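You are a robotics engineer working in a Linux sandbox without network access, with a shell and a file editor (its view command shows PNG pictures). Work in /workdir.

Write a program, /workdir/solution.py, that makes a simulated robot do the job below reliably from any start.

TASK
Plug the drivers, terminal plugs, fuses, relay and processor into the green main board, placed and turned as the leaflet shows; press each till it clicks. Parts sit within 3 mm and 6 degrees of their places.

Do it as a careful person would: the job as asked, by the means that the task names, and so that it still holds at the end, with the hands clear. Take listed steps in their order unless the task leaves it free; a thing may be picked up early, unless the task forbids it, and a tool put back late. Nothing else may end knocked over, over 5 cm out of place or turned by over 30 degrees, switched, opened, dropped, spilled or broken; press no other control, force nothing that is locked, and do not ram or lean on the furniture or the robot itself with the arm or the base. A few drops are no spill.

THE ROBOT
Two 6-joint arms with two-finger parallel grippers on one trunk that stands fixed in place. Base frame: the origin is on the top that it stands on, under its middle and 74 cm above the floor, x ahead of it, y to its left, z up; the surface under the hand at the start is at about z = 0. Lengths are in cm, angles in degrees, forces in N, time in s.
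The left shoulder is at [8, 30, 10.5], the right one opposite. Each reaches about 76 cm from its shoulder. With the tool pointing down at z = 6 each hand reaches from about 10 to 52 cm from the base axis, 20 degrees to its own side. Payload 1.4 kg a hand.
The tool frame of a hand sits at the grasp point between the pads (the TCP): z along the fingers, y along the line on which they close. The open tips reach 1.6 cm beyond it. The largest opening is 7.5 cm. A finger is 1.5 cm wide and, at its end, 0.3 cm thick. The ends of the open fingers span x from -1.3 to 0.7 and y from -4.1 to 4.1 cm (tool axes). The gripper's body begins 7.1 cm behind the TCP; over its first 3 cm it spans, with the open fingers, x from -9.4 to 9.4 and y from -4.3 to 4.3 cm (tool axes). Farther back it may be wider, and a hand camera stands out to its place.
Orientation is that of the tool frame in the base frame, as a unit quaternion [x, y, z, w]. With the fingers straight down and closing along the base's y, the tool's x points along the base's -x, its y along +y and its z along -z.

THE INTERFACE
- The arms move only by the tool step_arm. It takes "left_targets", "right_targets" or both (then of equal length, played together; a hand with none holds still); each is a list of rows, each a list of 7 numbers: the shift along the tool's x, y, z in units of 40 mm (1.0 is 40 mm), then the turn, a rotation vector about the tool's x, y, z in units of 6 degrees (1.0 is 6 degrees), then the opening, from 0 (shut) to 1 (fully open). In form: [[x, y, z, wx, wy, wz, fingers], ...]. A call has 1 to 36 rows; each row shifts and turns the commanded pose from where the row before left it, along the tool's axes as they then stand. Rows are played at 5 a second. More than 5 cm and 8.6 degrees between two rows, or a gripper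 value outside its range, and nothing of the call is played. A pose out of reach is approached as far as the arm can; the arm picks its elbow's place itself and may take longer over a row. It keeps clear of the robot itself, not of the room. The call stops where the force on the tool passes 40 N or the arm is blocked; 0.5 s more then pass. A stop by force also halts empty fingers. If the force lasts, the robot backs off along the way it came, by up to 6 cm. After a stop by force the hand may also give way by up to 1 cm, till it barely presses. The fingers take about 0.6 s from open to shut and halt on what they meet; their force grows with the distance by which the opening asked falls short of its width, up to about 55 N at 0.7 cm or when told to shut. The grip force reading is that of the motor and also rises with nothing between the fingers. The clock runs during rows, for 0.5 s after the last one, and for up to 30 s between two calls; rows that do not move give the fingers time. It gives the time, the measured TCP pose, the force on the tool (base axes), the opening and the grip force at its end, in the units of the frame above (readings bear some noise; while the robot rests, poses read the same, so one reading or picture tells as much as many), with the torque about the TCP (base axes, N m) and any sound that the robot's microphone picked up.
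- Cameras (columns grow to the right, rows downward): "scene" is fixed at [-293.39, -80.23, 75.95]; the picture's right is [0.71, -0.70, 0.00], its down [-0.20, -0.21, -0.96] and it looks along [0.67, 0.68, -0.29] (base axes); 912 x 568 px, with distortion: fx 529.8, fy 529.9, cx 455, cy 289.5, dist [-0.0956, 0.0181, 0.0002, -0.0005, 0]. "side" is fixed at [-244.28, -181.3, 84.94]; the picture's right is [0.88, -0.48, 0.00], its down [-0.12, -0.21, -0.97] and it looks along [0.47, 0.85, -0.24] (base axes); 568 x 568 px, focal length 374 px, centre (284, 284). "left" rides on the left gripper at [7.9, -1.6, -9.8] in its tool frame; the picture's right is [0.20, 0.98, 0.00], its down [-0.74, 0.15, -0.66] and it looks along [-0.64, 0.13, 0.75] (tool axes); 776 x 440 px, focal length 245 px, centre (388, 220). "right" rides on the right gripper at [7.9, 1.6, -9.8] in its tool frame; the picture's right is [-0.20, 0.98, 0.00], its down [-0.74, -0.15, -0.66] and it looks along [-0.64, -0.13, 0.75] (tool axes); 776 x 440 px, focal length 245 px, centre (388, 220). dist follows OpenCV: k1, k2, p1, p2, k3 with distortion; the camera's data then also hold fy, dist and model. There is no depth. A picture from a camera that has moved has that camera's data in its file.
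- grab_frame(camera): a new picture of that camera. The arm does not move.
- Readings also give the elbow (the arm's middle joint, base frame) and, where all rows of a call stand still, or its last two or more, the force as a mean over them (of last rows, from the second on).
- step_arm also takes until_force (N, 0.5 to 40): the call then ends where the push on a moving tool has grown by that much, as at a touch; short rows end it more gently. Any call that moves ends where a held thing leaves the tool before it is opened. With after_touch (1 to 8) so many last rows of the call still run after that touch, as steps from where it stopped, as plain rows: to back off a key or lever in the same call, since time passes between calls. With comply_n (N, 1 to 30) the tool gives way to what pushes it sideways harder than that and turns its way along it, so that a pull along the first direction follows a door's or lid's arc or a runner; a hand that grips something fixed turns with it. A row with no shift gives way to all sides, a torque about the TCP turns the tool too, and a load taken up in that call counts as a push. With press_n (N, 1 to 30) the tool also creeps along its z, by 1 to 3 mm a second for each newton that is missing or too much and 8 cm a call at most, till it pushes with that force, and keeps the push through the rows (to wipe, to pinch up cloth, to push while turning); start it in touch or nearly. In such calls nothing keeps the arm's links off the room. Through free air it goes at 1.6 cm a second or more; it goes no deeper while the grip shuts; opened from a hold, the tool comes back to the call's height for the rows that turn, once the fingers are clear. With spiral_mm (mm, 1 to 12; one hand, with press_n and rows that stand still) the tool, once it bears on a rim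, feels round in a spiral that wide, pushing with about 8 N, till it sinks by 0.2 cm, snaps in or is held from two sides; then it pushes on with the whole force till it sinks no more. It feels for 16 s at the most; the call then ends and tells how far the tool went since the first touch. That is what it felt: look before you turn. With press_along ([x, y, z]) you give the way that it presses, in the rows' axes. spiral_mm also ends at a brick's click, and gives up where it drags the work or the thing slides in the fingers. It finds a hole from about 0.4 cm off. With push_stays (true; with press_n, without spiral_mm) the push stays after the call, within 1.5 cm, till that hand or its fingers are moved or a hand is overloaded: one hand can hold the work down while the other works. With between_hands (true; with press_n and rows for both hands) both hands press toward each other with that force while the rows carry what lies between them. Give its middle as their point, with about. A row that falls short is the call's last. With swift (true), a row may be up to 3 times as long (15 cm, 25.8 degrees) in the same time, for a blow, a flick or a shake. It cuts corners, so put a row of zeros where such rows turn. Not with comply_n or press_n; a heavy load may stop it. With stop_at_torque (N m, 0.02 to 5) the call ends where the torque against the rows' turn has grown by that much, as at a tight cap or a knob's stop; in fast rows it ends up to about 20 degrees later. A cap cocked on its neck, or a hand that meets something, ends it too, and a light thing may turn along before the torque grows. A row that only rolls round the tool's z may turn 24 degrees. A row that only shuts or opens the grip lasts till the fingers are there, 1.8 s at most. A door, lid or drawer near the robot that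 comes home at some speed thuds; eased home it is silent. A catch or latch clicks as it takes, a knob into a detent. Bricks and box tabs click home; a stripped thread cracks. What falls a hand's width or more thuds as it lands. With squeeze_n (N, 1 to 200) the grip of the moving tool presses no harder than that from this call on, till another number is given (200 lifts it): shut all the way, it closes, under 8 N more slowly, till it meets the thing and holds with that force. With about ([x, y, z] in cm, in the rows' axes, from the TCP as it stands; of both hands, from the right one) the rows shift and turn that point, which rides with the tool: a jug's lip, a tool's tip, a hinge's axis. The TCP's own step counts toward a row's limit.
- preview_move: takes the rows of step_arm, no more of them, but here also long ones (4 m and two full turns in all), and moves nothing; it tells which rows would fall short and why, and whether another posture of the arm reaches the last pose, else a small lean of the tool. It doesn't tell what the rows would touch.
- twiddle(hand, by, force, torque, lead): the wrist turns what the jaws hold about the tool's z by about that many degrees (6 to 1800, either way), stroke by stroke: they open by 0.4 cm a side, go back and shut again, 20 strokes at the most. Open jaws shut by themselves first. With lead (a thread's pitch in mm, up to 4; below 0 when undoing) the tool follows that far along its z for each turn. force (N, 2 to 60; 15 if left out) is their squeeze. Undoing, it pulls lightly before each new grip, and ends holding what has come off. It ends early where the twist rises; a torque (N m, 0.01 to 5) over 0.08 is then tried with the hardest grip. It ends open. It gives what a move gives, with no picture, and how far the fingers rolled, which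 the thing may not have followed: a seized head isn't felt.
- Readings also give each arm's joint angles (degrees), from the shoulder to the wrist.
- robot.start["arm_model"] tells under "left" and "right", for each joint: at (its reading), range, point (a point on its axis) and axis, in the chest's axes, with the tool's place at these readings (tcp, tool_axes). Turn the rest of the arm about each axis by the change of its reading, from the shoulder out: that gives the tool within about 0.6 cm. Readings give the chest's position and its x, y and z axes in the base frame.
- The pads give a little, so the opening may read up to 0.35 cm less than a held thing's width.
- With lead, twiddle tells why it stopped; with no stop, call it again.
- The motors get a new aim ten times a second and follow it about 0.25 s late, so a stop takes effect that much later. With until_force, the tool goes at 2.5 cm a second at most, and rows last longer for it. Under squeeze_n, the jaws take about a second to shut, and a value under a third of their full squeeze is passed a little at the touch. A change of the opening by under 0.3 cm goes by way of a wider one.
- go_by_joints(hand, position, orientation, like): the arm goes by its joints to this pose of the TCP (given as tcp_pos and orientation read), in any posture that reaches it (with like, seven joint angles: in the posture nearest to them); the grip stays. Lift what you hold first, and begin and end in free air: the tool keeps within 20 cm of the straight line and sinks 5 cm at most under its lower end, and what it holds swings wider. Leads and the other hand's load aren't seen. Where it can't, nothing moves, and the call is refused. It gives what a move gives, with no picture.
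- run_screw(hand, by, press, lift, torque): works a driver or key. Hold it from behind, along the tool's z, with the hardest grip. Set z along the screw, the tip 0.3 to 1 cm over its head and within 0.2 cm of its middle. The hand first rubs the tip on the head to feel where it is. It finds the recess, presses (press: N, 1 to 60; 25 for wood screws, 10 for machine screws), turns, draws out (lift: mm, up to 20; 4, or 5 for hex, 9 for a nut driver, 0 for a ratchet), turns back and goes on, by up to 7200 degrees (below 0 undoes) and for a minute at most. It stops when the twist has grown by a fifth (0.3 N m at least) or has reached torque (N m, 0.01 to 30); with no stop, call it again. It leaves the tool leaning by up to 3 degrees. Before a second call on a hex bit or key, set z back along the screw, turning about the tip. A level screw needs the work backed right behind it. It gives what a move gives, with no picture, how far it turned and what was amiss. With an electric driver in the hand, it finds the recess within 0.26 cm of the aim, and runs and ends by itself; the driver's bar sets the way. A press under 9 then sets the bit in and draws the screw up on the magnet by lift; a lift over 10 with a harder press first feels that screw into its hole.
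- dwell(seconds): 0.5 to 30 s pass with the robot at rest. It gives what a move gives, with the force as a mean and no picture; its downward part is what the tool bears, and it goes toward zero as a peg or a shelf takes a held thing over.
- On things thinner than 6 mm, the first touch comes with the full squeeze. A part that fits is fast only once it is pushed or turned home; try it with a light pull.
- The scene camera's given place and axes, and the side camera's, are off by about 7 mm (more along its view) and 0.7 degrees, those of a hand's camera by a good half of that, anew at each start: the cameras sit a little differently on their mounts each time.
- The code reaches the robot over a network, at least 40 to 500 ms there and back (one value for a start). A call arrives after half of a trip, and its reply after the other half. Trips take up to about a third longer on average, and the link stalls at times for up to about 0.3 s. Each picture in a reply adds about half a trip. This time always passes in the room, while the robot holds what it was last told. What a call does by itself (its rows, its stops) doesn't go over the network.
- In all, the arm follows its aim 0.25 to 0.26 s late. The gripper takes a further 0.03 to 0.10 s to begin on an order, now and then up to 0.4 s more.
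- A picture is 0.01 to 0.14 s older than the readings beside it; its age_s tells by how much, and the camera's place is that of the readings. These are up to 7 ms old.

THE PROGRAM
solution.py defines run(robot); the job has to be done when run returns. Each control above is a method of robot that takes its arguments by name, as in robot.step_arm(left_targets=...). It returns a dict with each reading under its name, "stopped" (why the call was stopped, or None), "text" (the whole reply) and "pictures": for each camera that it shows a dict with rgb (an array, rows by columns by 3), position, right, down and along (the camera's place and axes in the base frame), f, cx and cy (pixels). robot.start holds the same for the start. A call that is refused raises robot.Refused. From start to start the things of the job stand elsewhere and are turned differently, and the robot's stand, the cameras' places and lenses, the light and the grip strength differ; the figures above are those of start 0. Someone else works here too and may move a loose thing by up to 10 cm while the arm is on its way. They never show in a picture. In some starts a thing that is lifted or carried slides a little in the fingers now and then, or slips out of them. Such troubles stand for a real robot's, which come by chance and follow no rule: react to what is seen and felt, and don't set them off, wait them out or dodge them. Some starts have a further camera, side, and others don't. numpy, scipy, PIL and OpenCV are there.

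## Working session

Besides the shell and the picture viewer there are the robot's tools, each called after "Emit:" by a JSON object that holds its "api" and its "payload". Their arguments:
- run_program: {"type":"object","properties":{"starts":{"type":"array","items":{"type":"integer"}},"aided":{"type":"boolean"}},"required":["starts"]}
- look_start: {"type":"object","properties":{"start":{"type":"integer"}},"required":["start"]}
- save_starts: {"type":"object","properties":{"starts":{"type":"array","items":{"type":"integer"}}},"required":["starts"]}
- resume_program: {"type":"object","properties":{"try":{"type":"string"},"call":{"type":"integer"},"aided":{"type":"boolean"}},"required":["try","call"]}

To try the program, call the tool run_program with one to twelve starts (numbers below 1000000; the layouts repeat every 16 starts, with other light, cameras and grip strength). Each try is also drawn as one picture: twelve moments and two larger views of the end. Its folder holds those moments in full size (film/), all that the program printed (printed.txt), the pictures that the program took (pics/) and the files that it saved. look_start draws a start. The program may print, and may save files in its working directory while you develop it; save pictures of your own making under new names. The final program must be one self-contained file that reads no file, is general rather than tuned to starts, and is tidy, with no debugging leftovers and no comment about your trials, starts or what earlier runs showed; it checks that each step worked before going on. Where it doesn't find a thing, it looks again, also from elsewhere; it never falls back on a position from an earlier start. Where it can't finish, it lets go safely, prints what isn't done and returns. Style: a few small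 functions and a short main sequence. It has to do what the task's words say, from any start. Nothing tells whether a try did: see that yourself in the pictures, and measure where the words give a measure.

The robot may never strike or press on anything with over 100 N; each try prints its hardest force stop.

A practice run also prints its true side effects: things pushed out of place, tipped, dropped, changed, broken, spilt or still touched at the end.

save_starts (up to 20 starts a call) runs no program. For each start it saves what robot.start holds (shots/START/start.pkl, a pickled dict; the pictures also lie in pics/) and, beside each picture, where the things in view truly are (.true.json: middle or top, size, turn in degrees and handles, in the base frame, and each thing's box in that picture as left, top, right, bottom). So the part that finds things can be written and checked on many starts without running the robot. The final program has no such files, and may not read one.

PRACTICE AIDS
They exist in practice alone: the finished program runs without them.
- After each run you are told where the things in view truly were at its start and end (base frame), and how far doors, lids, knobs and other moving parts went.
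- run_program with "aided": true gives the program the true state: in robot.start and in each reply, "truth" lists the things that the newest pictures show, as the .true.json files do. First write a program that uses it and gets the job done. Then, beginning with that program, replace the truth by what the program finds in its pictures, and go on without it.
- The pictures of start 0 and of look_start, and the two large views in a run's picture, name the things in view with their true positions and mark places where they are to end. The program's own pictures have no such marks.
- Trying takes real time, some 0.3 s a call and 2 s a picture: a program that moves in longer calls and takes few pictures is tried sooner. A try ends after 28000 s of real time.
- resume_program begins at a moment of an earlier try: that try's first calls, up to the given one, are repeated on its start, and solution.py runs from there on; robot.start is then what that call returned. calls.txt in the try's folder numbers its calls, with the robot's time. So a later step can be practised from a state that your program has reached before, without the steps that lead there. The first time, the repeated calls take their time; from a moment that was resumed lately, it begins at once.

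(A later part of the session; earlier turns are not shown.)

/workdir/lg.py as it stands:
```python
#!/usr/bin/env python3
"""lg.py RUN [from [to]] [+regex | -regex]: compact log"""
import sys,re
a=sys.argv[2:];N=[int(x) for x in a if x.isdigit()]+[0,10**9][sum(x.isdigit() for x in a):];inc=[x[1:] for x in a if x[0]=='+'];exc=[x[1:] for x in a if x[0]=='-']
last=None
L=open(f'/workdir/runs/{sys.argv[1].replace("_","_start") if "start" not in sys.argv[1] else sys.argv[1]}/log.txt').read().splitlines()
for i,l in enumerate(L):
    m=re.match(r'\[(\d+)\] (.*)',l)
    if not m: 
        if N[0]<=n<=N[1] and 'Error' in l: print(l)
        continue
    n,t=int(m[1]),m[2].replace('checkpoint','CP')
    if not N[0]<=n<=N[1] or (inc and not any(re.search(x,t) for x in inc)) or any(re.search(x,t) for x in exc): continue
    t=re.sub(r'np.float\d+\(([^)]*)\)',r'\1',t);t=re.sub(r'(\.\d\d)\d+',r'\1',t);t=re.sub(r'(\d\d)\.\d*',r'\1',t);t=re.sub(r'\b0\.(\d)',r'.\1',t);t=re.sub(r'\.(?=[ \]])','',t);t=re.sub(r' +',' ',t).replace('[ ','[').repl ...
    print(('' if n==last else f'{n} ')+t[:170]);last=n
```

Emit:
{"api": "run_program", "payload": {"starts": [56,57,58,59,60,61,62,63,68,70,73,86], "aided": true}}

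```text
start 56: the program ran to its end; ended at 1761 s after 520 calls; force stops 0; side effects: none; picture: runs/043_start56/film.png
truly, at the start (base frame, cm): green main board middle [31.0, 23.7, 1.4], turned -138.0 degrees; motor driver middle [55.6, 18.3, 1.2], turned -111.0 degrees; motor driver middle [46.1, 49.5, 2.2], turned 58.0 degrees; motor driver middle [62.2, 45.6, 1.2], turned -180.0 degrees; motor driver middle [50.3, 15.8, 1.2], turned -97.0 degrees; motor driver middle [18.1, 30.1, 1.2], turned 110.0 degrees; motor driver middle [59.0, 32.5, 2.2], turned -89.0 degrees; terminal plug middle [28.9, -3.7, 1.3], turned -42.0 degrees; terminal plug middle [16.3, 11.7, 2.3], turned -175.0 degrees; terminal plug middle [16.1, -5.4, 2.3], turned -70.0 degrees; terminal plug middle [4.9, 11.5, 1.3], turned 63.0 degrees; terminal plug middle [44.0, 7.9, 1.3], turned 72.0 degrees; terminal plug middle [30.8, -7.7, 1.3], turned 90.0 degrees; plug-in fuse middle [47.1, 55.5, 0.4], turned 63.0 degrees; plug-in fuse middle [40.4, 47.0, 0.4], turned -128.0 degrees; power relay middle [9.1, -6.6, 1.6], turned 169.0 degrees
truly, at the end (base frame, cm): green main board middle [31.0, 23.6, 1.4], turned -138.0 degrees; motor driver middle [29.6, 21.9, 3.2], turned -139.0 degrees; motor driver middle [39.4, 30.7, 3.2], turned 42.0 degrees; motor driver middle [23.0, 16.0, 3.2], turned -138.0 degrees; motor driver middle [36.1, 27.8, 3.2], turned -138.0 degrees; motor driver middle [32.9, 24.8, 3.2], turned 42.0 degrees; motor driver middle [26.3, 19.0, 3.2], turned -139.0 degrees; terminal plug middle [29.9, 14.9, 3.2], turned -138.0 degrees; terminal plug middle [43.0, 26.6, 3.2], turned -138.0 degrees; terminal plug middle [39.7, 23.7, 3.2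], turned -138.0 degrees; terminal plug middle [33.2, 17.9, 3.2], turned -138.0 degrees; terminal plug middle [36.4, 20.8, 3.2], turned -138.0 degrees; terminal plug middle [26.6, 12.0, 3.2], turned -138.0 degrees; plug-in fuse middle [35.8, 34.4, 3.4], turned 42.0 degrees; plug-in fuse middle [31.8, 30.8, 3.4], turned 42.0 degrees; power relay middle [27.1, 26.7, 3.6], turned -139.0 degrees
solution.py:1060: RuntimeWarning: invalid value encountered in arccos
  log('grip', cost[best], risk[best], choices[best], 'tilt', np.degrees(np.arccos(-poses[best, 2, 2])), arm.posture(poses[best]).round())
16 of 16 parts are plugged in.
real 2786 s, cpu 392 s

start 57: the program ran to its end; ended at 2077 s after 691 calls; force stops 0; side effects: none; picture: runs/043_start57/film.png
truly, at the start (base frame, cm): green main board middle [25.7, -31.0, 1.4], turned -90.0 degrees; motor driver middle [29.1, -12.1, 2.2], turned 74.0 degrees; motor driver middle [15.1, -1.1, 1.5], turned -96.0 degrees; motor driver middle [25.2, -6.1, 2.2], turned -171.0 degrees; motor driver middle [42.5, -9.6, 1.8], turned 117.0 degrees; motor driver middle [45.5, -0.9, 1.2], turned 167.0 degrees; motor driver middle [13.4, -11.0, 1.2], turned 39.0 degrees; terminal plug middle [45.6, -47.1, 1.3], turned 65.0 degrees; terminal plug middle [37.8, -41.8, 1.3], turned -1.0 degrees; terminal plug middle [47.2, -63.9, 1.3], turned 72.0 degrees; terminal plug middle [30.4, -47.5, 0.7], turned -170.0 degrees; terminal plug middle [36.5, -49.9, 2.3], turned 57.0 degrees; terminal plug middle [44.6, -36.3, 1.3], turned -45.0 degrees; plug-in fuse middle [41.6, -27.7, 0.4], turned 144.0 degrees; plug-in fuse middle [35.9, -6.6, 1.4], turned -171.0 degrees; power relay middle [13.9, -59.0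, 1.6], turned 82.0 degrees
truly, at the end (base frame, cm): green main board middle [25.7, -31.0, 1.4], turned -90.0 degrees; motor driver middle [26.1, -20.0, 3.2], turned 90.0 degrees; motor driver middle [26.1, -33.2, 3.2], turned -90.0 degrees; motor driver middle [26.1, -28.8, 3.2], turned 90.0 degrees; motor driver middle [26.1, -24.4, 3.2], turned -90.0 degrees; motor driver middle [26.1, -42.0, 3.2], turned 90.0 degrees; motor driver middle [26.1, -37.6, 3.2], turned 90.0 degrees; terminal plug middle [31.5, -33.2, 3.2], turned -90.0 degrees; terminal plug middle [31.5, -24.4, 3.2], turned -90.0 degrees; terminal plug middle [31.5, -37.6, 3.2], turned -90.0 degrees; terminal plug middle [31.5, -42.0, 3.2], turned -90.0 degrees; terminal plug middle [31.5, -20.0, 3.2], turned -90.0 degrees; terminal plug middle [31.5, -28.8, 3.2], turned -90.0 degrees; plug-in fuse middle [20.9, -20.2, 3.4], turned -91.0 degrees; plug-in fuse middle [20.9, -25.6, 3.4], turned -90.0 degrees; power relay middle [20.9, -31.8, 3.6], turned -90.0 degrees
16 of 16 parts are plugged in.
real 3214 s, cpu 475 s

start 58: the program did not end by itself; ended at 83 s after 34 calls; force stops 0; side effects: none; picture: runs/043_start58/film.png
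truly, at the start (base frame, cm): green main board middle [32.6, 28.3, 1.4], turned -52.0 degrees; motor driver middle [48.9, 15.3, 1.2], turned 156.0 degrees; motor driver middle [71.9, 27.8, 1.2], turned 118.0 degrees; motor driver middle [54.7, 56.0, 1.2], turned 90.0 degrees; motor driver middle [53.1, 40.2, 2.2], turned -75.0 degrees; motor driver middle [50.6, 30.3, 1.1], turned -19.0 degrees; motor driver middle [49.1, 52.6, 1.2], turned 118.0 degrees; terminal plug middle [55.1, 13.4, 1.3], turned 128.0 degrees; terminal plug middle [41.4, -1.6, 1.3], turned 1.0 degrees; terminal plug middle [47.2, 9.0, 1.3], turned 108.0 degrees; plug-in fuse middle [75.5, 30.2, 0.4], turned 16.0 degrees; plug-in fuse middle [63.4, 30.9, 1.4], turned 89.0 degrees; power relay middle [26.3, -4.1, 2.6], turned -1.0 degrees; processor module middle [32.4, -10.5, 1.1], turned -18.0 degrees; drive unit parts board middle [23.9, 1.3, 1.0], turned -135.0 degrees; drive unit leaflet middle [72.1, 6.8, 13.3], turned -137.0 degrees
truly, at the end (base frame, cm): green main board middle [32.6, 28.3, 1.4], turned -52.0 degrees; motor driver middle [48.9, 15.3, 1.2], turned 156.0 degrees; motor driver middle [71.9, 27.8, 1.2], turned 118.0 degrees; motor driver middle [54.7, 56.0, 1.2], turned 90.0 degrees; motor driver middle [53.1, 40.2, 2.2], turned -75.0 degrees; motor driver middle [50.6, 30.3, 1.1], turned -19.0 degrees; motor driver middle [49.1, 52.6, 1.2], turned 118.0 degrees; terminal plug middle [55.1, 13.4, 1.3], turned 128.0 degrees; terminal plug middle [11.7, -3.1, 1.3], turned -70.0 degrees; terminal plug middle [41.4, -1.6, 1.3], turned 1.0 degrees; terminal plug middle [47.2, 9.0, 1.3], turned 108.0 degrees; plug-in fuse middle [75.5, 30.2, 0.4], turned 16.0 degrees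; plug-in fuse middle [63.4, 30.9, 1.4], turned 89.0 degrees; power relay middle [26.3, -4.1, 2.6], turned -1.0 degrees; processor module middle [32.4, -10.5, 1.1], turned -18.0 degrees; drive unit parts board middle [23.9, 1.3, 1.0], turned -135.0 degrees

start 59: the program ran to its end; ended at 2686 s after 828 calls; force stops 0; side effects: none; picture: runs/043_start59/film.png
truly, at the start (base frame, cm): green main board middle [25.5, -39.1, 1.4], turned 64.0 degrees; motor driver middle [16.5, -27.9, 1.2], turned -67.0 degrees; motor driver middle [30.7, -4.2, 1.2], turned -165.0 degrees; motor driver middle [33.6, -13.8, 1.2], turned 97.0 degrees; motor driver middle [10.4, 0.8, 1.2], turned 120.0 degrees; terminal plug middle [51.8, -22.7, 1.3], turned -12.0 degrees; terminal plug middle [62.5, -47.5, 2.3], turned 62.0 degrees; terminal plug middle [58.7, -60.3, 0.7], turned 38.0 degrees; terminal plug middle [47.7, -58.9, 2.3], turned 170.0 degrees; terminal plug middle [47.9, -17.7, 1.3], turned 17.0 degrees; terminal plug middle [45.0, -23.9, 1.3], turned 8.0 degrees; plug-in fuse middle [36.3, -2.9, 0.4], turned -25.0 degrees; power relay middle [60.3, -32.2, 1.4], turned 151.0 degrees; processor module middle [65.1, -54.5, 1.0], turned 41.0 degrees; drive unit parts board middle [53.3, -48.1, 1.0], turned -39.0 degrees; drive unit parts board middle [17.5, -11.5, 1.0], turned -45.0 degrees
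truly, at the end (base frame, cm): green main board middle [25.5, -39.1, 1.4], turned 64.0 degrees; motor driver middle [26.2, -36.9, 3.2], turned 64.0 degrees; motor driver middle [22.3, -44.8, 3.3], turned 64.0 degrees; motor driver middle [24.2, -40.9, 3.2], turned 64.0 degrees; motor driver middle [20.3, -48.8, 3.2], turned 63.0 degrees; motor driver middle [30.0, -29.0, 3.2], turned 64.0 degrees; motor driver middle [28.1, -33.0, 3.2], turned 63.0 degrees; terminal plug middle [19.4, -38.5, 3.2], turned 63.0 degrees; terminal plug middle [23.2, -30.6, 3.3], turned 64.0 degrees; terminal plug middle [25.2, -26.6, 3.2], turned 64.0 degrees; terminal plug middle [17.4, -42.4, 3.2], turned 64.0 degrees; terminal plug middle [21.3, -34.6, 3.2], turned 64.0 degrees; terminal plug middle [15.5, -46.4, 3.2], turned 63.0 degrees; plug-in fuse middle [25.0, -50.9, 3.4], turned 63.0 degrees; plug-in fuse middle [27.4, -46.1, 3.4], turned 64.0 degrees; power relay middle [30.2, -40.5, 3.6], turned 64.0 degrees
16 of 16 parts are plugged in.
real 3767 s, cpu 697 s

start 60: the program did not end by itself; ended at 99 s after 38 calls; force stops 0; side effects: none; picture: runs/043_start60/film.png
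truly, at the start (base frame, cm): green main board middle [32.1, -36.4, 1.4], turned 52.0 degrees; motor driver middle [45.3, -14.8, 1.2], turned 123.0 degrees; terminal plug middle [59.5, -27.3, 1.3], turned -32.0 degrees; terminal plug middle [39.9, -58.0, 1.3], turned -32.0 degrees; terminal plug middle [53.2, -22.5, 1.3], turned 134.0 degrees; terminal plug middle [50.1, -19.0, 1.3], turned -5.0 degrees; power relay middle [64.2, -53.9, 1.6], turned -93.0 degrees; processor module middle [43.8, -62.7, 1.0], turned 47.0 degrees; drive unit parts board middle [53.5, -44.5, 1.0], turned -43.0 degrees; drive unit parts board middle [17.5, -11.5, 1.0], turned -45.0 degrees
truly, at the end (base frame, cm): green main board middle [32.1, -36.4, 1.4], turned 52.0 degrees; motor driver middle [13.8, -32.5, 1.2], turned -63.0 degrees; power relay middle [64.2, -53.9, 1.6], turned -93.0 degrees; processor module middle [43.8, -62.7, 1.0], turned 47.0 degrees; drive unit parts board middle [53.5, -44.5, 1.0], turned -43.0 degrees; drive unit parts board middle [17.5, -11.5, 1.0], turned -45.0 degrees
truly, parts that move: brown mailer left inner wall turns from 90 (shut) to 0 (open) degrees: 0 at the start, 0 to 0 on the way, 0 at the end; brown mailer left front ear turns from 90 (shut) to 0 (open) degrees: -0 at the start, -0 to -0 on the way, -0 at the end

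start 61: the program did not end by itself; ended at 86 s after 38 calls; force stops 0; side effects: none; picture: runs/043_start61/film.png
truly, at the start (base frame, cm): green main board middle [22.4, -40.6, 1.4], turned 60.0 degrees; motor driver middle [34.3, -6.3, 1.1], turned -177.0 degrees; motor driver middle [43.8, -13.5, 1.2], turned 64.0 degrees; terminal plug middle [48.4, -30.7, 1.3], turned -149.0 degrees; terminal plug middle [47.1, -37.8, 0.7], turned -118.0 degrees; terminal plug middle [54.7, -41.1, 2.3], turned -83.0 degrees; plug-in fuse middle [40.4, -20.4, 0.4], turned -154.0 degrees; plug-in fuse middle [37.3, -22.6, 0.4], turned 38.0 degrees; power relay middle [43.4, -62.9, 1.6], turned -89.0 degrees; processor module middle [61.9, -56.5, 1.0], turned 154.0 degrees; drive unit parts board middle [17.5, -11.5, 1.0], turned -45.0 degrees; drive unit parts board middle [53.5, -47.6, 1.0], turned -45.0 degrees; drive unit leaflet middle [55.4, -6.3, 13.3], turned -45.0 degrees
truly, at the end (base frame, cm): green main board middle [22.4, -40.6, 1.4], turned 60.0 degrees; motor driver middle [34.3, -6.3, 1.1], turned -177.0 degrees; motor driver middle [43.8, -13.5, 1.2], turned 64.0 degrees; terminal plug middle [37.3, -53.2, 1.3], turned 46.0 degrees; terminal plug middle [64.6, -50.8, 1.3], turned 84.0 degrees; terminal plug middle [42.1, -50.5, 2.3], turned -139.0 degrees; terminal plug middle [54.7, -41.1, 2.3], turned -83.0 degrees; power relay middle [43.4, -62.9, 1.6], turned -89.0 degrees; processor module middle [61.9, -56.5, 1.0], turned 154.0 degrees; drive unit parts board middle [53.5, -47.6, 1.0], turned -45.0 degrees; drive unit parts board middle [17.5, -11.5, 1.0], turned -45.0 degrees; drive unit leaflet middle [55.4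, -6.3, 13.3], turned -45.0 degrees; stock carton middle [61.7, -50.1, -30.5], turned 45.0 degrees
truly, parts that move: brown mailer left inner wall turns from 90 (shut) to 0 (open) degrees: 0 at the start, 0 to 0 on the way, 0 at the end

start 62: the program ran to its end; ended at 2078 s after 682 calls; force stops 0; side effects: none; picture: runs/043_start62/film.png
truly, at the start (base frame, cm): green main board middle [36.8, -27.5, 1.4], turned 145.0 degrees; motor driver middle [11.2, -20.1, 2.2], turned 43.0 degrees; motor driver middle [1.2, -12.9, 1.2], turned 61.0 degrees; motor driver middle [18.7, 4.4, 1.2], turned -5.0 degrees; motor driver middle [24.5, -3.9, 2.2], turned -13.0 degrees; motor driver middle [11.3, -2.2, 1.1], turned 152.0 degrees; motor driver middle [19.3, -36.7, 1.2], turned 87.0 degrees; terminal plug middle [70.9, -44.6, 1.3], turned -13.0 degrees; terminal plug middle [68.5, -50.0, 1.3], turned -10.0 degrees; terminal plug middle [59.8, -56.4, 1.3], turned -71.0 degrees; terminal plug middle [43.1, -51.2, 2.3], turned -43.0 degrees; terminal plug middle [63.7, -50.6, 1.3], turned -58.0 degrees; terminal plug middle [62.6, -33.2, 1.3], turned -44.0 degrees; plug-in fuse middle [19.2, -14.2, 2.7], turned -90.0 degrees; plug-in fuse middle [35.5, -3.1, 0.4], turned 39.0 degrees; power relay middle [59.8, -36.6, 2.6], turned 37.0 degrees
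truly, at the end (base frame, cm): green main board middle [36.9, -27.5, 1.4], turned 145.0 degrees; motor driver middle [34.8, -26.6, 3.2], turned -35.0 degrees; motor driver middle [42.0, -31.7, 3.2], turned -35.0 degrees; motor driver middle [31.2, -24.0, 3.2], turned -36.0 degrees; motor driver middle [45.6, -34.2, 3.2], turned -35.0 degrees; motor driver middle [27.6, -21.5, 3.2], turned 145.0 degrees; motor driver middle [38.4, -29.1, 3.2], turned 145.0 degrees; terminal plug middle [31.7, -31.0, 3.2], turned 144.0 degrees; terminal plug middle [35.3, -33.5, 3.2], turned 145.0 degrees; terminal plug middle [38.9, -36.1, 3.2], turned 145.0 degrees; terminal plug middle [42.5, -38.6, 3.2], turned 144.0 degrees; terminal plug middle [24.5, -25.9, 3.2], turned 145.0 degrees; terminal plug middle [28.1, -28.4, 3.2], turned 144.0 degrees; plug-in fuse middle [48.5, -29.9, 3.4], turned 144.0 degrees; plug-in fuse middle [44.0, -26.7, 3.4], turned -35.0 degrees; power relay middle [39.0, -23.1, 3.6], turned 145.0 degrees
16 of 16 parts are plugged in.
real 3191 s, cpu 469 s

start 63: the program ran to its end; ended at 2557 s after 746 calls; force stops 0; side effects: none; picture: runs/043_start63/film.png
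truly, at the start (base frame, cm): green main board middle [31.3, 30.6, 1.4], turned 121.0 degrees; motor driver middle [51.3, 17.8, 1.2], turned 58.0 degrees; motor driver middle [46.5, 42.0, 2.2], turned 19.0 degrees; motor driver middle [59.0, 13.4, 1.2], turned 34.0 degrees; motor driver middle [62.3, 35.9, 2.1], turned 10.0 degrees; motor driver middle [57.7, 54.3, 1.2], turned 136.0 degrees; terminal plug middle [48.6, 12.4, 1.3], turned -18.0 degrees; terminal plug middle [29.7, -1.2, 2.3], turned -156.0 degrees; terminal plug middle [42.4, 3.9, 1.3], turned -155.0 degrees; plug-in fuse middle [52.6, 12.3, 0.4], turned -163.0 degrees; plug-in fuse middle [73.5, 31.7, 0.4], turned 25.0 degrees; power relay middle [34.8, -11.5, 1.4], turned 58.0 degrees; processor module middle [21.9, 15.1, 2.1], turned -76.0 degrees; drive unit parts board middle [58.4, 39.4, 1.0], turned -137.0 degrees; drive unit parts board middle [25.0, 3.2, 1.0], turned -135.0 degrees; drive unit leaflet middle [63.7, -1.6, 13.3], turned -136.0 degrees
truly, at the end (base frame, cm): green main board middle [31.3, 30.6, 1.4], turned 121.0 degrees; motor driver middle [36.7, 21.0, 3.2], turned -59.0 degrees; motor driver middle [29.8, 32.3, 3.2], turned 121.0 degrees; motor driver middle [32.1, 28.6, 3.2], turned -59.0 degrees; motor driver middle [34.4, 24.8, 3.2], turned 121.0 degrees; motor driver middle [27.6, 36.1, 3.2], turned -59.0 degrees; motor driver middle [25.3, 39.8, 3.2], turned 120.0 degrees; terminal plug middle [27.5, 25.7, 3.2], turned 121.0 degrees; terminal plug middle [29.8, 22.0, 3.2], turned 121.0 degrees; terminal plug middle [25.2, 29.5, 3.2], turned 121.0 degrees; terminal plug middle [20.7, 37.0, 3.2], turned 121.0 degrees; terminal plug middle [32.1, 18.2, 3.2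], turned 121.0 degrees; terminal plug middle [22.9, 33.3, 3.2], turned 121.0 degrees; plug-in fuse middle [41.0, 23.9, 3.4], turned 121.0 degrees; plug-in fuse middle [38.2, 28.5, 3.4], turned -58.0 degrees; power relay middle [35.0, 33.8, 3.6], turned 121.0 degrees
truly, parts that move: brown mailer left inner wall turns from 90 (shut) to 0 (open) degrees: 0 at the start, 0 to 0 on the way, 0 at the end; brown mailer left outer wall turns from 90 (shut) to 0 (open) degrees: -0 at the start, -0 to -0 on the way, -0 at the end; brown mailer front wall turns from 90 (shut) to 0 (open) degrees: 0 at the start, 0 to 0 on the way, 0 at the end; brown mailer left lid wing turns from 90 (shut) to 0 (open) degrees: 0 at the start, 0 to 0 on the way, 0 at the end; brown mailer left back ear turns from 90 (shut) to 0 (open) degrees: 0 at the start, 0 to 0 on the way, 0 at the end; brown mailer back wall turns from 90 (shut) to 0 (open) degrees: -0 at the start, -0 to -0 on the way, -0 at the end; brown mailer right outer wall turns from 90 (shut) to 0 (open) degrees: -0 at the start, -0 to -0 on the way, -0 at the end; brown mailer right lid wing turns from 90 (shut) to 0 (open) degrees: 0 at the start, 0 to 0 on the way, 0 at the end
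16 of 16 parts are plugged in.
real 3462 s, cpu 540 s

start 68: the program ran to its end; ended at 2373 s after 705 calls; force stops 0; side effects: none; picture: runs/043_start68/film.png
truly, at the start (base frame, cm): green main board middle [33.0, -32.0, 1.4], turned -45.0 degrees; motor driver middle [45.1, -22.2, 1.2], turned -143.0 degrees; motor driver middle [31.7, -13.9, 1.2], turned 48.0 degrees; motor driver middle [16.7, -0.2, 1.7], turned -163.0 degrees; motor driver middle [20.8, -37.9, 1.2], turned -17.0 degrees; motor driver middle [24.4, 3.0, 1.2], turned -167.0 degrees; motor driver middle [11.6, -7.8, 2.2], turned 85.0 degrees; terminal plug middle [47.6, -62.8, 0.7], turned -75.0 degrees; terminal plug middle [59.0, -36.2, 2.3], turned 46.0 degrees; terminal plug middle [48.2, -54.0, 2.3], turned 129.0 degrees; terminal plug middle [38.2, -52.8, 1.3], turned 30.0 degrees; terminal plug middle [47.2, -50.1, 2.3], turned -131.0 degrees; terminal plug middle [59.5, -55.6, 0.7], turned -127.0 degrees; plug-in fuse middle [38.8, -18.0, 0.4], turned 77.0 degrees; plug-in fuse middle [16.8, -11.4, 1.4], turned -120.0 degrees; power relay middle [67.3, -36.9, 1.4], turned 143.0 degrees
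truly, at the end (base frame, cm): green main board middle [33.0, -32.0, 1.4], turned -45.0 degrees; motor driver middle [34.9, -33.3, 3.2], turned -45.0 degrees; motor driver middle [28.7, -27.1, 3.2], turned -45.0 degrees; motor driver middle [41.1, -39.5, 3.2], turned 135.0 degrees; motor driver middle [25.6, -24.0, 3.2], turned 135.0 degrees; motor driver middle [38.0, -36.4, 3.2], turned 135.0 degrees; motor driver middle [31.7, -30.2, 3.2], turned -45.0 degrees; terminal plug middle [41.8, -32.6, 3.2], turned -45.0 degrees; terminal plug middle [38.7, -29.5, 3.2], turned -45.0 degrees; terminal plug middle [35.6, -26.4, 3.2], turned -45.0 degrees; terminal plug middle [29.4, -20.2, 3.2], turned -45.0 degrees; terminal plug middle [32.5, -23.2, 3.3], turned -44.0 degrees; terminal plug middle [44.9, -35.7, 3.2], turned -45.0 degrees; plug-in fuse middle [22.0, -27.8, 3.4], turned 134.0 degrees; plug-in fuse middle [25.8, -31.6, 3.4], turned 135.0 degrees; power relay middle [30.2, -36.0, 3.6], turned -45.0 degrees
16 of 16 parts are plugged in.
real 3427 s, cpu 507 s

start 70: the simulator could not run this start; take another

start 73: the program ran to its end; ended at 2491 s after 796 calls; force stops 0; side effects: none; picture: runs/043_start73/film.png
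truly, at the start (base frame, cm): green main board middle [25.7, -31.0, 1.4], turned -90.0 degrees; motor driver middle [29.1, -12.1, 2.2], turned 74.0 degrees; motor driver middle [15.1, -1.1, 1.5], turned -96.0 degrees; motor driver middle [25.2, -6.1, 2.2], turned -171.0 degrees; motor driver middle [42.5, -9.6, 1.8], turned 117.0 degrees; motor driver middle [45.5, -0.9, 1.2], turned 167.0 degrees; motor driver middle [13.4, -11.0, 1.2], turned 39.0 degrees; terminal plug middle [45.6, -47.1, 1.3], turned 65.0 degrees; terminal plug middle [37.8, -41.8, 1.3], turned -1.0 degrees; terminal plug middle [47.2, -63.9, 1.3], turned 72.0 degrees; terminal plug middle [30.4, -47.5, 0.7], turned -170.0 degrees; terminal plug middle [36.5, -49.9, 2.3], turned 57.0 degrees; terminal plug middle [44.6, -36.3, 1.3], turned -45.0 degrees; plug-in fuse middle [41.6, -27.7, 0.4], turned 144.0 degrees; plug-in fuse middle [35.9, -6.6, 1.4], turned -171.0 degrees; power relay middle [13.9, -59.0, 1.6], turned 82.0 degrees
truly, at the end (base frame, cm): green main board middle [25.7, -31.0, 1.4], turned -90.0 degrees; motor driver middle [26.1, -20.0, 3.2], turned -90.0 degrees; motor driver middle [26.1, -24.4, 3.2], turned -90.0 degrees; motor driver middle [26.1, -37.6, 3.2], turned 91.0 degrees; motor driver middle [26.1, -33.2, 3.2], turned -90.0 degrees; motor driver middle [26.1, -42.0, 3.2], turned 90.0 degrees; motor driver middle [26.1, -28.8, 3.2], turned 90.0 degrees; terminal plug middle [31.5, -28.8, 3.2], turned -90.0 degrees; terminal plug middle [31.5, -24.4, 3.2], turned -89.0 degrees; terminal plug middle [31.5, -33.2, 3.2], turned -90.0 degrees; terminal plug middle [31.5, -42.0, 3.2], turned -89.0 degrees; terminal plug middle [31.5, -20.0, 3.2], turned -89.0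 degrees; terminal plug middle [31.5, -37.6, 3.2], turned -90.0 degrees; plug-in fuse middle [20.9, -20.2, 3.4], turned -90.0 degrees; plug-in fuse middle [20.9, -25.6, 3.4], turned -90.0 degrees; power relay middle [20.9, -31.8, 3.6], turned -90.0 degrees
16 of 16 parts are plugged in.
real 3566 s, cpu 632 s

start 86: the program ran to its end; ended at 2095 s after 671 calls; force stops 0; side effects: none; picture: runs/043_start86/film.png
truly, at the start (base frame, cm): green main board middle [25.7, -31.0, 1.4], turned -90.0 degrees; motor driver middle [42.8, -30.7, 1.2], turned 78.0 degrees; terminal plug middle [44.8, -63.3, 1.3], turned -62.0 degrees; terminal plug middle [39.6, -63.1, 2.3], turned -33.0 degrees; terminal plug middle [46.0, -51.4, 0.7], turned 92.0 degrees; terminal plug middle [38.5, -33.4, 1.3], turned -68.0 degrees; plug-in fuse middle [43.6, -18.6, 0.4], turned -143.0 degrees; power relay middle [23.2, -47.5, 2.0], turned 78.0 degrees; processor module middle [23.1, -67.5, 1.0], turned -82.0 degrees; drive unit parts board middle [29.2, -56.5, 1.0], turned -90.0 degrees; drive unit parts board middle [29.2, -5.5, 1.0], turned -90.0 degrees; stock carton middle [33.2, -64.0, -30.5], turned 0.0 degrees
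truly, at the end (base frame, cm): green main board middle [25.7, -31.0, 1.4], turned -90.0 degrees; motor driver middle [26.1, -20.0, 3.2], turned 90.0 degrees; motor driver middle [26.1, -24.4, 3.2], turned -90.0 degrees; motor driver middle [26.1, -42.0, 3.2], turned -90.0 degrees; motor driver middle [26.1, -33.2, 3.2], turned -91.0 degrees; motor driver middle [26.1, -28.8, 3.3], turned -90.0 degrees; motor driver middle [26.1, -37.6, 3.2], turned 90.0 degrees; terminal plug middle [31.5, -37.6, 3.2], turned -90.0 degrees; terminal plug middle [31.5, -28.8, 3.2], turned -91.0 degrees; terminal plug middle [31.5, -24.4, 3.2], turned -90.0 degrees; terminal plug middle [31.5, -42.0, 3.2], turned -91.0 degrees; terminal plug middle [31.5, -33.2, 3.2], turned -90.0 degrees; terminal plug middle [31.5, -20.0, 3.2], turned -90.0 degrees; plug-in fuse middle [20.9, -20.2, 3.4], turned -90.0 degrees; plug-in fuse middle [20.9, -25.6, 3.4], turned 90.0 degrees; power relay middle [20.9, -31.8, 3.6], turned -90.0 degrees
truly, parts that move: brown mailer left lid wing turns from 90 (shut) to 0 (open) degrees: 0 at the start, 0 to 0 on the way, 0 at the end; brown mailer left back ear turns from 90 (shut) to 0 (open) degrees: 0 at the start, 0 to 0 on the way, 0 at the end; brown mailer left front ear turns from 90 (shut) to 0 (open) degrees: -0 at the start, -0 to -0 on the way, -0 at the end; brown mailer front wall turns from 90 (shut) to 0 (open) degrees: 0 at the start, 0 to 0 on the way, 0 at the end; brown mailer left outer wall turns from 90 (shut) to 0 (open) degrees: -0 at the start, -0 to -0 on the way, -0 at the end; brown mailer back wall turns from 90 (shut) to 0 (open) degrees: -0 at the start, -0 to -0 on the way, -0 at the end; brown mailer lid turns from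 90 (shut) to 0 (open) degrees: -0 at the start, -0 to -0 on the way, -0 at the end; brown mailer left inner wall turns from 90 (shut) to 0 (open) degrees: 0 at the start, 0 to 0 on the way, 0 at the end
solution.py:1060: RuntimeWarning: invalid value encountered in arccos
  log('grip', cost[best], risk[best], choices[best], 'tilt', np.degrees(np.arccos(-poses[best, 2, 2])), arm.posture(poses[best]).round())
16 of 16 parts are plugged in.
real 3179 s, cpu 479 s
```

```bash
cd /workdir; for s in 58 60 61 70; do echo == $s; ls -la runs/043_start$s | head -20; cat runs/043_start$s/printed.txt | tail -5; tail -3 runs/043_start$s/calls.txt | cut -c1-200; done; free -m; cat src/dev.py
```

```text
== 58
total 1432
drwxr-xr-x   4 agent agent    4096 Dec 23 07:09 .
drwxr-xr-x 136 agent agent    4096 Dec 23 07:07 ..
-rw-r--r--   1 agent agent     666 Jan  1  1970 calls.txt
drwxr-xr-x   2 agent agent    4096 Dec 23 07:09 film
-rw-r--r--   1 agent agent 1341855 Jan  1  1970 film.png
-rw-r--r--   1 agent agent     890 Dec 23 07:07 log.txt
drwxr-xr-x   2 agent agent    4096 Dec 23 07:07 pics
-rw-r--r--   1 agent agent       0 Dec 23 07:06 printed.txt
-rw-r--r--   1 agent agent   97278 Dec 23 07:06 solution.py
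32 79.6 s grab_frame
33 82.4 s step_arm
34 82.5 s grab_frame
== 60
total 1320
drwxr-xr-x   4 agent agent    4096 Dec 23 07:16 .
drwxr-xr-x 136 agent agent    4096 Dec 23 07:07 ..
-rw-r--r--   1 agent agent     746 Jan  1  1970 calls.txt
drwxr-xr-x   2 agent agent    4096 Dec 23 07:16 film
-rw-r--r--   1 agent agent 1226449 Jan  1  1970 film.png
-rw-r--r--   1 agent agent    1262 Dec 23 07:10 log.txt
drwxr-xr-x   2 agent agent    4096 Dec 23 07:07 pics
-rw-r--r--   1 agent agent       0 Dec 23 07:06 printed.txt
-rw-r--r--   1 agent agent   97278 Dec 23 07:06 solution.py
36 94.1 s grab_frame
37 98.7 s step_arm
38 98.9 s grab_frame
== 61
total 1320
drwxr-xr-x   4 agent agent    4096 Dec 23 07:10 .
drwxr-xr-x 136 agent agent    4096 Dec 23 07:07 ..
-rw-r--r--   1 agent agent     750 Jan  1  1970 calls.txt
drwxr-xr-x   2 agent agent    4096 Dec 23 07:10 film
-rw-r--r--   1 agent agent 1226284 Jan  1  1970 film.png
-rw-r--r--   1 agent agent     935 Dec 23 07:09 log.txt
drwxr-xr-x   2 agent agent    4096 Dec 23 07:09 pics
-rw-r--r--   1 agent agent       0 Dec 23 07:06 printed.txt
-rw-r--r--   1 agent agent   97278 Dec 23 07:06 solution.py
36 82.2 s grab_frame
37 85.9 s step_arm
38 86.0 s grab_frame
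== 70
total 116
drwxr-xr-x   4 agent agent  4096 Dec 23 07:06 .
drwxr-xr-x 136 agent agent  4096 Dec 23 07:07 ..
drwxr-xr-x   2 agent agent  4096 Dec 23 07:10 .link
-rw-r--r--   1 agent agent  1276 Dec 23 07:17 log.txt
drwxr-xr-x   2 agent agent  4096 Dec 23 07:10 pics
-rw-r--r--   1 agent agent     0 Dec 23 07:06 printed.txt
-rw-r--r--   1 agent agent 97278 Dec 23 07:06 solution.py
               total        used        free      shared  buff/cache   available
Mem:            3984         366        3427          13         432        3617
Swap:              0           0           0

import pickle, time, traceback, builtins
np.set_printoptions(precision=2,suppress=True,linewidth=200)
TRUTH={};REC=[];LOG=[]
def log(*a):
    LOG.append(f'[{len(REC)+BASE}] '+' '.join(str(np.round(x,2)) if isinstance(x,(float,np.floating)) else str(x) for x in a))
    open('log.txt','a').write(LOG[-1]+'\n')
T0=time.time();LIMIT=globals().get('LIMIT',4500)
NAMES={'driver':'motor driver','plug':'terminal plug','fuse':'plug-in fuse','relay':'power relay','processor':'processor module'}
def describe(bench,part):
    s=f'{part.kind} at {part.middle} r {np.linalg.norm((part.middle-bench.arm.foot)[:2]):.0f} up {part.pose[2,:3]} yaw {heading(part.pose[:3,0]):.0f} sh {part.share:.2f} cv {part.cover:.2f}'
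    T=[t for t in TRUTH.get('all',[]) if t['name']==NAMES[part.kind.split()[-1]]]
    if T and 'board' in TRUTH:
        b=TRUTH['board'];P=Thing(part.kind,shift(*b['centre'][:2])@spin('z',b['yaw'])@inverse(bench.board.pose)@part.pose);t=min(T[::-1],key=lambda t:np.linalg.norm(P.middle-t['centre'])-2*any(t is u for u in TRUTH['now']))
        per=180 if ' ' in part.kind else 360
        s+=f" | d {P.middle-t['centre']} tilt {np.degrees(np.arccos(np.clip(P.pose[2,2],-1,1))):.0f}/{t['tilt']} dyaw {(heading(P.pose[:3,0])-t['yaw']+per/2)%per-per/2:.0f}"
    return s
def in_hand(bench,part):
    return describe(bench,replace(part,pose=bench.arm.tool()@part.pose)).split('|')[-1].split(']')[-1]
def verdict(bench):
    if 'board' not in TRUTH: return ''
    TRUTH['all']=[];S=[]
    for _ in range(2): S.append(bench.look_at(carry(bench.board.pose,BOARD_POINTS),24,S))
    b=TRUTH['board'];B=shift(*b['centre'][:2])@spin('z',b['yaw']);bad=[]
    for i,(k,x,y) in enumerate(SOCKETS):
        m=Thing(k,B@shift(x,y,SEAT)).middle;per=180 if ' ' in k else 360
        if not any(t['name']==NAMES[k.split()[-1]] and np.abs(m-t['centre']).max()<.3 and abs((t['yaw']-b['yaw']+per/2)%per-per/2)<5 for t in TRUTH['all']): bad.append(i+1)
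    return f' bad {bad} '
def note(tr):
    TRUTH['now']=tr;TRUTH['all']=(TRUTH.get('all',[])+tr)[-400:]
    for t in tr:
        if 'main' in t['name']: TRUTH['board']=t
class Recorder:
    def __init__(s,robot):
        s.robot=robot;s.start=robot.start;s.Refused=robot.Refused
    def __getattr__(s,name):
        def call(**kw):
            if time.time()-T0>LIMIT: raise TimeoutError('dev limit')
            try: r=getattr(s.robot,name)(**kw)
            except s.Refused as e:
                REC.append((name,kw,{'refused':str(e)}));log('REFUSED',name,e);raise
            c={k:v for k,v in r.items() if k!='pictures'}
            c['pictures']={k:{a:b for a,b in p.items() if a!='rgb'} for k,p in r['pictures'].items()}
            REC.append((name,kw,c))
            if r.get('truth'): note(r['truth'])
            extra=[l for l in r['text'].splitlines() if not l.startswith(('t:','left_','right_','chest','taken','left joints','right joints','stops so far'))]
            if extra: log('SAYS',' | '.join(extra))
            return r
        return call
STATES={}
def checkpoint(bench,**extra):
    a=bench.arm;pack=lambda T:[(t.kind,t.pose,t.share,t.cover,0.,t.boxes) for t in T]
    STATES[len(REC)+BASE]=pickle.dumps(dict(arm={k:v for k,v in vars(a).items() if k not in('robot','reply','held','given_up')},held=pack([a.held])[0] if a.held else None,lost=bench.lost_at,reply={k:v for k,v in a.reply.items() if k!='pictures'},white=bench.white,empty=bench.empty,
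        lists={k:pack(getattr(bench,k)) for k in('body','leaflets','trays','loose')},board=pack([bench.board])[0],truth=TRUTH,extra=extra,chance=CHANCE.bit_generator.state))
    return f'checkpoint {len(REC)+BASE} t={a.reply["t"]}'
def restore(robot,blob):
    d=pickle.loads(blob);a=Arm.__new__(Arm);vars(a).update(d['arm']);a.robot=robot;a.reply=d['reply'];b=Bench.__new__(Bench);b.arm=a;b.white=d['white'];b.empty=d['empty'];b.board=Thing(*d['board'])
    for k,v in d['lists'].items(): setattr(b,k,[Thing(*t[:4]) for t in v])
    a.held=Thing(*d['held'][:4]) if d.get('held') else None;b.lost_at=d.get('lost');vars(a).setdefault('clicks',0);vars(a).setdefault('popped',False);b.troubles={};b.tried=set();vars(a).setdefault('mishaps',[]);vars(a).setdefault('given_up',[]);a.given_up=[];vars(a).setdefault('droop',0);vars(a).setdefault('balks',1)
    TRUTH.update(d['truth']);lookouts(a);CHANCE.bit_generator.state=d['chance'];return b,d['extra']
BASE=globals().get('BASE',0)
_run=run
def run(robot):
    t=time.time()
    try: _run(Recorder(robot))
    except Exception: log(traceback.format_exc());print(LOG[-1].splitlines()[-1])
    finally:
        st={k:v for k,v in robot.start.items() if k!='pictures'};st['pictures']={k:{a:b for a,b in p.items() if a!='rgb'} for k,p in robot.start['pictures'].items()}
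        pickle.dump((st,REC),open('rec.pkl','wb'));pickle.dump(STATES,open('states.pkl','wb'));open('log.txt','w').write('\n'.join(LOG)+'\n')
        print('real %.0f s, cpu %.0f s'%(time.time()-t,time.process_time()))tail: cannot open 'runs/043_start70/calls.txt' for reading: No such file or directory
```

```bash
cd /workdir && ./sm.py 043 2>&1 | cut -c1-220 | head -70
```

```text
== 043_start56 16 sockets t 1587.9   bad [16] 
  1plu@1 RRPIc | 16pro@451 PIccccccccccccccccccc
== 043_start57 16 sockets t 1952.9   bad [16] 
  1plu@1 RRPIc | 5plu@143 (154:something-way)PIc | 8red@270 PLPIccc | 14ora@486 PLPLPiiLPIc | 16pro@627 PIccccccccccccccccc
== 043_start58 1 sockets t 0.0 
  1plu@1 R
== 043_start59 16 sockets t 2573.8   bad [] 
  1plu@1 RRPiIc | 8red@276 PLPiIc | 9red@332 PR(369:not-come)PR(405:not-come)PLPIccc(452:not-sit)P{pop}Icc | 10blu@478 cccccccccPIc | 16pro@761 PIcccccccccccccccccc
== 043_start60 1 sockets t 0.0 
  1plu@1 RR
== 043_start61 1 sockets t 0.0 
  1plu@1 RR
== 043_start62 16 sockets t 1949.9   bad [16] 
  1plu@1 RRPIc | 5plu@192 PLPiIc | 13yel@479 PWR(521:not-come)PWIc | 16pro@619 PIccccccccccccccccc
== 043_start63 16 sockets t 2410.9   bad [] 
  1plu@1 RRPIc | 4plu@115 (121:no-longer)PIc | 11blu@380 PIccc(410:not-sit)P{pop}Ic | 12blu@434 cccccccccccccPLPIcc | 16pro@676 PIcccccccccccccccccccc
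== 043_start68 16 sockets t 2237.6   bad [16] 
  1plu@1 RRPIc | 11blu@339 PIccc | 15rel@504 PLPIccc(551:not-sit)P{pop}Ic | 16pro@576 ccccccccccccccccccccc(629:no-longer)PIccccccccccccccccccc
== 043_start70 1 sockets t 0.0 
  1plu@1 RR
== 043_start73 16 sockets t 2358.2   bad [16] 
  1plu@1 RRPIc | 3plu@94 R(121:no-longer)PIc | 4plu@146 (158:something-way)PLPLPIc | 8red@369 PiiLPIc | 11blu@512 PIccc | 16pro@722 PIccccccccccccccccccccc
== 043_start86 16 sockets t 1963.4   bad [] 
  1plu@1 RRPIc | 15rel@483 R(512:no-longer)R(541:no-longer)PLPLPIcc | 16pro@606 PIccccccccccccccccc
```

```bash
cd /workdir && ./lg.py 043_59 332 480 '-stock|upset|grip |checkpoint|leaflet' | cut -c1-210; echo; ./lg.py 043_63 380 434 '+check |SAYS|SETB|press|sight' | cut -c1-210; echo; ./lg.py 043_68 504 576 '+check |SAYS|SETB|press|sight|in socket' | cut -c1-210
```

```text
332 check .72 [.01 -.03 .09 -1.15 .17 .41] d [-.05 -.06 -.17] tilt 0/2 dyaw 0
CP 332 t=1192 ('red driver', 2.2, .4)
338 last look [-.04 -.14 .04 .69 .54 .24] red driver at [16 -27 1.18] r 10 up [1 0 -.08] yaw -64 sh .77 cv .65 | d [-.13 -.2 -.02] tilt 94/96 dyaw 3
344 hold [.06 -.04 .03] moved .08 share .22 width 2.59 tilt 77/93 dyaw -34
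hold slid [.11 -.01 -.06] .23 -.0
last look [.93 -1.28 .36 .32 .08 -4.31] red driver at [16 -28 1.51] r 11 up [.98 -.01 .22] yaw 100 sh .28 cv .46 | d [.73 -1.48 .31] tilt 77/96 dyaw -13
369 SETBACK the part does not come free 
CP 369 t=1315 ('red driver', 2.2, .4)
375 last look [-.06 -.11 -.08 -1 -.09 .08] red driver at [16 -27 1.1] r 10 up [1 0 -.04] yaw -79 sh .83 cv .44 | d [-.01 -.11 -.17] tilt 92/96 dyaw 2
380 hold [.01 -.06 .01] moved .06 share .09 width 3.45 tilt 92/96 dyaw 62
hold slid [.1 -.05 .03] .11 -.0
last look [-.38 -.11 .09 .32 -.2 14] red driver at [16 -27 1.18] r 11 up [.99 .12 -.03] yaw -5 sh .83 cv .42 | d [-.2 -.13 -.09] tilt 91/96 dyaw 77
405 SETBACK the part does not come free 
CP 405 t=1451 ('red driver', 2.2, .4)
411 last look [-.18 .01 .03 .26 .2 .12] red driver at [16 -27 1.18] r 11 up [1 0 -.07] yaw -79 sh .63 cv .64 | d [-.27 -.06 -.06] tilt 94/96 dyaw 4
417 hold [.25 -.03 .1] moved .26 share .44 width 2.37 tilt 82/85 dyaw -4
hold slid [.41 .01 -.21] .48 -.01
CP 417 t=1520 ('red driver', 2.2, .4)
seat [300 300] False [8 65 87 118 136 90]
rest 26 up [1 0 0] [43 -15] [8 31 90 60 80 82]
420 hold [.03 -.02 -.05] moved .03 share .57 width 2.36 tilt 89/91 dyaw 50
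424 laid red driver at [42 -15 1.18] r 39 up [1 0 0] yaw 15 sh .00 cv .00 | d [-.09 .48 -.13] tilt 90/96 dyaw -1
CP 424 t=1541 ('red driver', 2.2, .4)
430 last look [.22 .05 .12 -.94 .58 2.48] red driver at [42 -15 1.29] r 39 up [1 -.01 -.05] yaw -178 sh .82 cv .57 | d [.1 .43 -.01] tilt 93/96 dyaw -14
435 hold [.24 .01 -.15] moved .09 share .52 width 2.44 tilt 91/95 dyaw -23
CP 435 t=1592 ('red driver', 2.2, .4)
seat [2.82 140] True [15 16 120 69 120 -42]
437 hold [-.04 -.06 .06] moved .05 share .75 width 2.44 tilt 1/4 dyaw 0
sight [.13 .03 3.42 .16 -.46 -.46] .49 d [-.07 -.03 .15] tilt 0/4 dyaw 1
439 hold [-.05 -.06 .08] moved .04 share .79 width 2.44 tilt 1/4 dyaw 1
sight [.01 .03 1.21 .14 -.05 -.13] .44 d [-.12 -.02 .23] tilt 0/4 dyaw 1
441 press 5 [.3, 2.1, 6.4] [-.01 -.03 .43 .1 -.18 -.09]
442 SAYS heard: snap
press 10 [-.6, 1.1, 11] [.05 .02 0 .33 -.34 -.14]
443 press 15 [-1.6, 1.5, 13] [.07 .08 -.04 .59 -.34 -.23]
448 check .59 [-.02 .01 .11 .35 1.28 -.04] d [0 .05 -.08] tilt 0/3 dyaw 1
450 check .35 [-.03 -.01 .02 .11 2.26 -.28] d [0 .05 -.08] tilt 0/3 dyaw 1
452 check .29 [-.09 -.01 -.07 -.75 5.1 .33] d [0 .05 -.08] tilt 0/3 dyaw 1
SETBACK the part does not sit right 
CP 452 t=1644 ('red driver', 2.2, .4)
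456 in socket red driver at [25 -36 3.2] r 21 up [.06 0 1] yaw 64 sh .62 cv .16 | d [-.03 -.01 -.06] tilt 4/3 dyaw 1
458 last look [-.06 -.07 0 .01 -.07 .44] red driver at [25 -36 3.2] r 21 up [.06 0 1] yaw 64 sh .57 cv -.03 | d [-.1 -.08 -.05] tilt 4/3 dyaw 1
462 SAYS heard: pop
463 hold [.09 -.1 .06] moved .15 share .44 width 2.0 tilt 4/4 dyaw 1
hold slid [.13 -.09 -.02] .44 -.0
CP 463 t=1683 ('red driver', 2.2, .4)
seat [.58 344] True [-20 11 114 67 92 5]
465 hold [0 .01 -.02] moved .01 share .37 width 2.0 tilt 0/0 dyaw 0
hold slid [.04 .02 -.09] .37 -.0
sight [.05 -.32 3.64 -.56 -.43 -.24] .49 d [-.1 .05 -.03] tilt 1/0 dyaw -0
467 hold [.02 .02 -0] moved .02 share .27 width 2.0 tilt 0/0 dyaw 1
hold slid [.66 .11 .46] .21 .07
sight [.1 -.06 1.23 -.09 -.15 .05] .47 d [-.1 .01 -.05] tilt 0/0 dyaw 0
469 press 5 [.0, -1.1, 8.2] [.16 -.1 .35 -.18 -.33 -.12]
470 SAYS heard: snap
press 10 [4.6, -1.3, 9.6] [.13 -.16 -.09 -.13 -.11 -.12]
471 press 15 [.5, .0, 14] [.14 -.18 -.16 -.15 -.22 -.12]
476 check .55 [0 -.02 .03 -.65 1.31 .13] d [-.1 -.05 -.08] tilt 0/0 dyaw 0
478 check .59 [-.01 -.01 .04 -.31 .51 .08] d [-.1 -.05 -.08] tilt 0/0 dyaw 0
CP 478 t=1721 ('blue driver', -2.2, .4)
review
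480 check .88 [-.03 -.01 -.01 .19 .1 .04] d [-.04 -.04 -0] tilt 0/0 dyaw 1

380 check .8 [-.02 -.05 -.05 -1.74 1.16 -.91] d [-.01 -.09 -.08] tilt 0/0 dyaw 0
395 sight [-.22 .13 3.83 -.26 .78 .32] .6 d [.05 -.09 -.04] tilt 1/9 dyaw -1
397 sight [-.06 .09 1.21 .03 -.08 .08] .66 d [.01 -.04 -.06] tilt 0/10 dyaw 0
399 press 5 [2.4, -1.6, 8.0] [.25 -.18 .4 -.05 -.19 -.05]
400 SAYS heard: snap
press 10 [1.1, 1.2, 12] [.21 -.25 -.06 -.78 -.32 -.13]
401 press 15 [-.8, .2, 15] [.19 -.21 -.09 -.97 -.22 .14]
406 check .56 [.03 -.01 .11 .57 -7.52 -.28] d [-.04 .05 -.08] tilt 0/8 dyaw 0
408 check .44 [.03 -.01 .05 -.75 -8.16 .41] d [-.04 .05 -.08] tilt 0/8 dyaw 0
410 check .41 [.01 -.01 .05 -.7 -7 .57] d [-.04 .05 -.08] tilt 0/8 dyaw 0
SETBACK the part does not sit right 
420 SAYS heard: pop
423 sight [-.09 -.11 3.53 -.58 -.27 -.07] .57 d [-.01 .02 .05] tilt 1/1 dyaw -0
425 sight [.01 .02 1.3 -.28 -.14 .17] .53 d [-.06 -.06 .03] tilt 0/1 dyaw 0
427 press 5 [.4, .6, 7.2] [.15 .11 .45 .3 -.14 .12]
428 SAYS heard: snap
press 10 [3.5, 1.6, 10] [.19 .09 -.05 .46 -.35 -.03]
429 press 15 [.0, -.6, 15] [.18 .16 -.09 .38 -.35 .24]
434 check .72 [.01 -.03 .01 -.74 .62 .19] d [-.04 -.05 -.08] tilt 0/1 dyaw 0

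504 check .67 [.02 -.01 .07 -.06 -1.07 .49] d [-.01 .02 -.06] tilt 0/0 dyaw 0
535 sight [-.09 -.09 3.34 -.85 .42 .83] .52 d [.07 .04 -.04] tilt 1/0 dyaw 180
538 sight [.04 -.07 1.35 -.08 .25 .01] .54 d [.05 -.04 -.04] tilt 0/1 dyaw -180
540 press 5 [-2.4, -1.4, 4.9] [0 0 .27 -.03 0 .04]
541 SAYS heard: snap
press 10 [-.2, -3.3, 7.9] [.05 -.05 -.29 -.95 -.06 .29]
542 press 15 [.0, -.5, 12] [.02 -.09 -.36 -1.29 .24 .18]
547 check .45 [-.01 0 -.01 1.46 3.48 -1.36] d [-.03 .04 -.09] tilt 0/1 dyaw -180
549 check .42 [.03 .01 .01 3.14 -1.54 179] d [-.03 .04 -.09] tilt 0/1 dyaw -180
551 check .42 [.03 0 .01 3.01 -1.23 179] d [-.03 .04 -.09] tilt 0/1 dyaw -180
SETBACK the part does not sit right 
555 in socket relay at [29 -35 3.51] r 24 up [.02 -.03 1] yaw 135 sh .41 cv .19 | d [-.03 0 -.09] tilt 2/1 dyaw -0
561 SAYS heard: pop
564 sight [-.08 -.23 3.59 -.71 .63 .21] .53 d [-.02 -.06 -.09] tilt 1/2 dyaw 0
567 sight [-.03 -.13 1.3 -.12 .21 -.11] .55 d [-.04 -.03 -.18] tilt 0/1 dyaw -0
569 press 5 [-3.1, .6, 7.6] [-.06 -.05 .19 .1 .12 -.16]
570 SAYS heard: snap
press 10 [-1.6, -1.5, 9.6] [-.11 -.06 -.24 .06 .5 -.17]
571 press 15 [-2.5, -.1, 13] [-.2 -.04 -.32 -.14 .66 -.17]
576 check .65 [.02 -.02 .01 .81 .08 .17] d [-.03 .04 -.09] tilt 0/1 dyaw 0
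```

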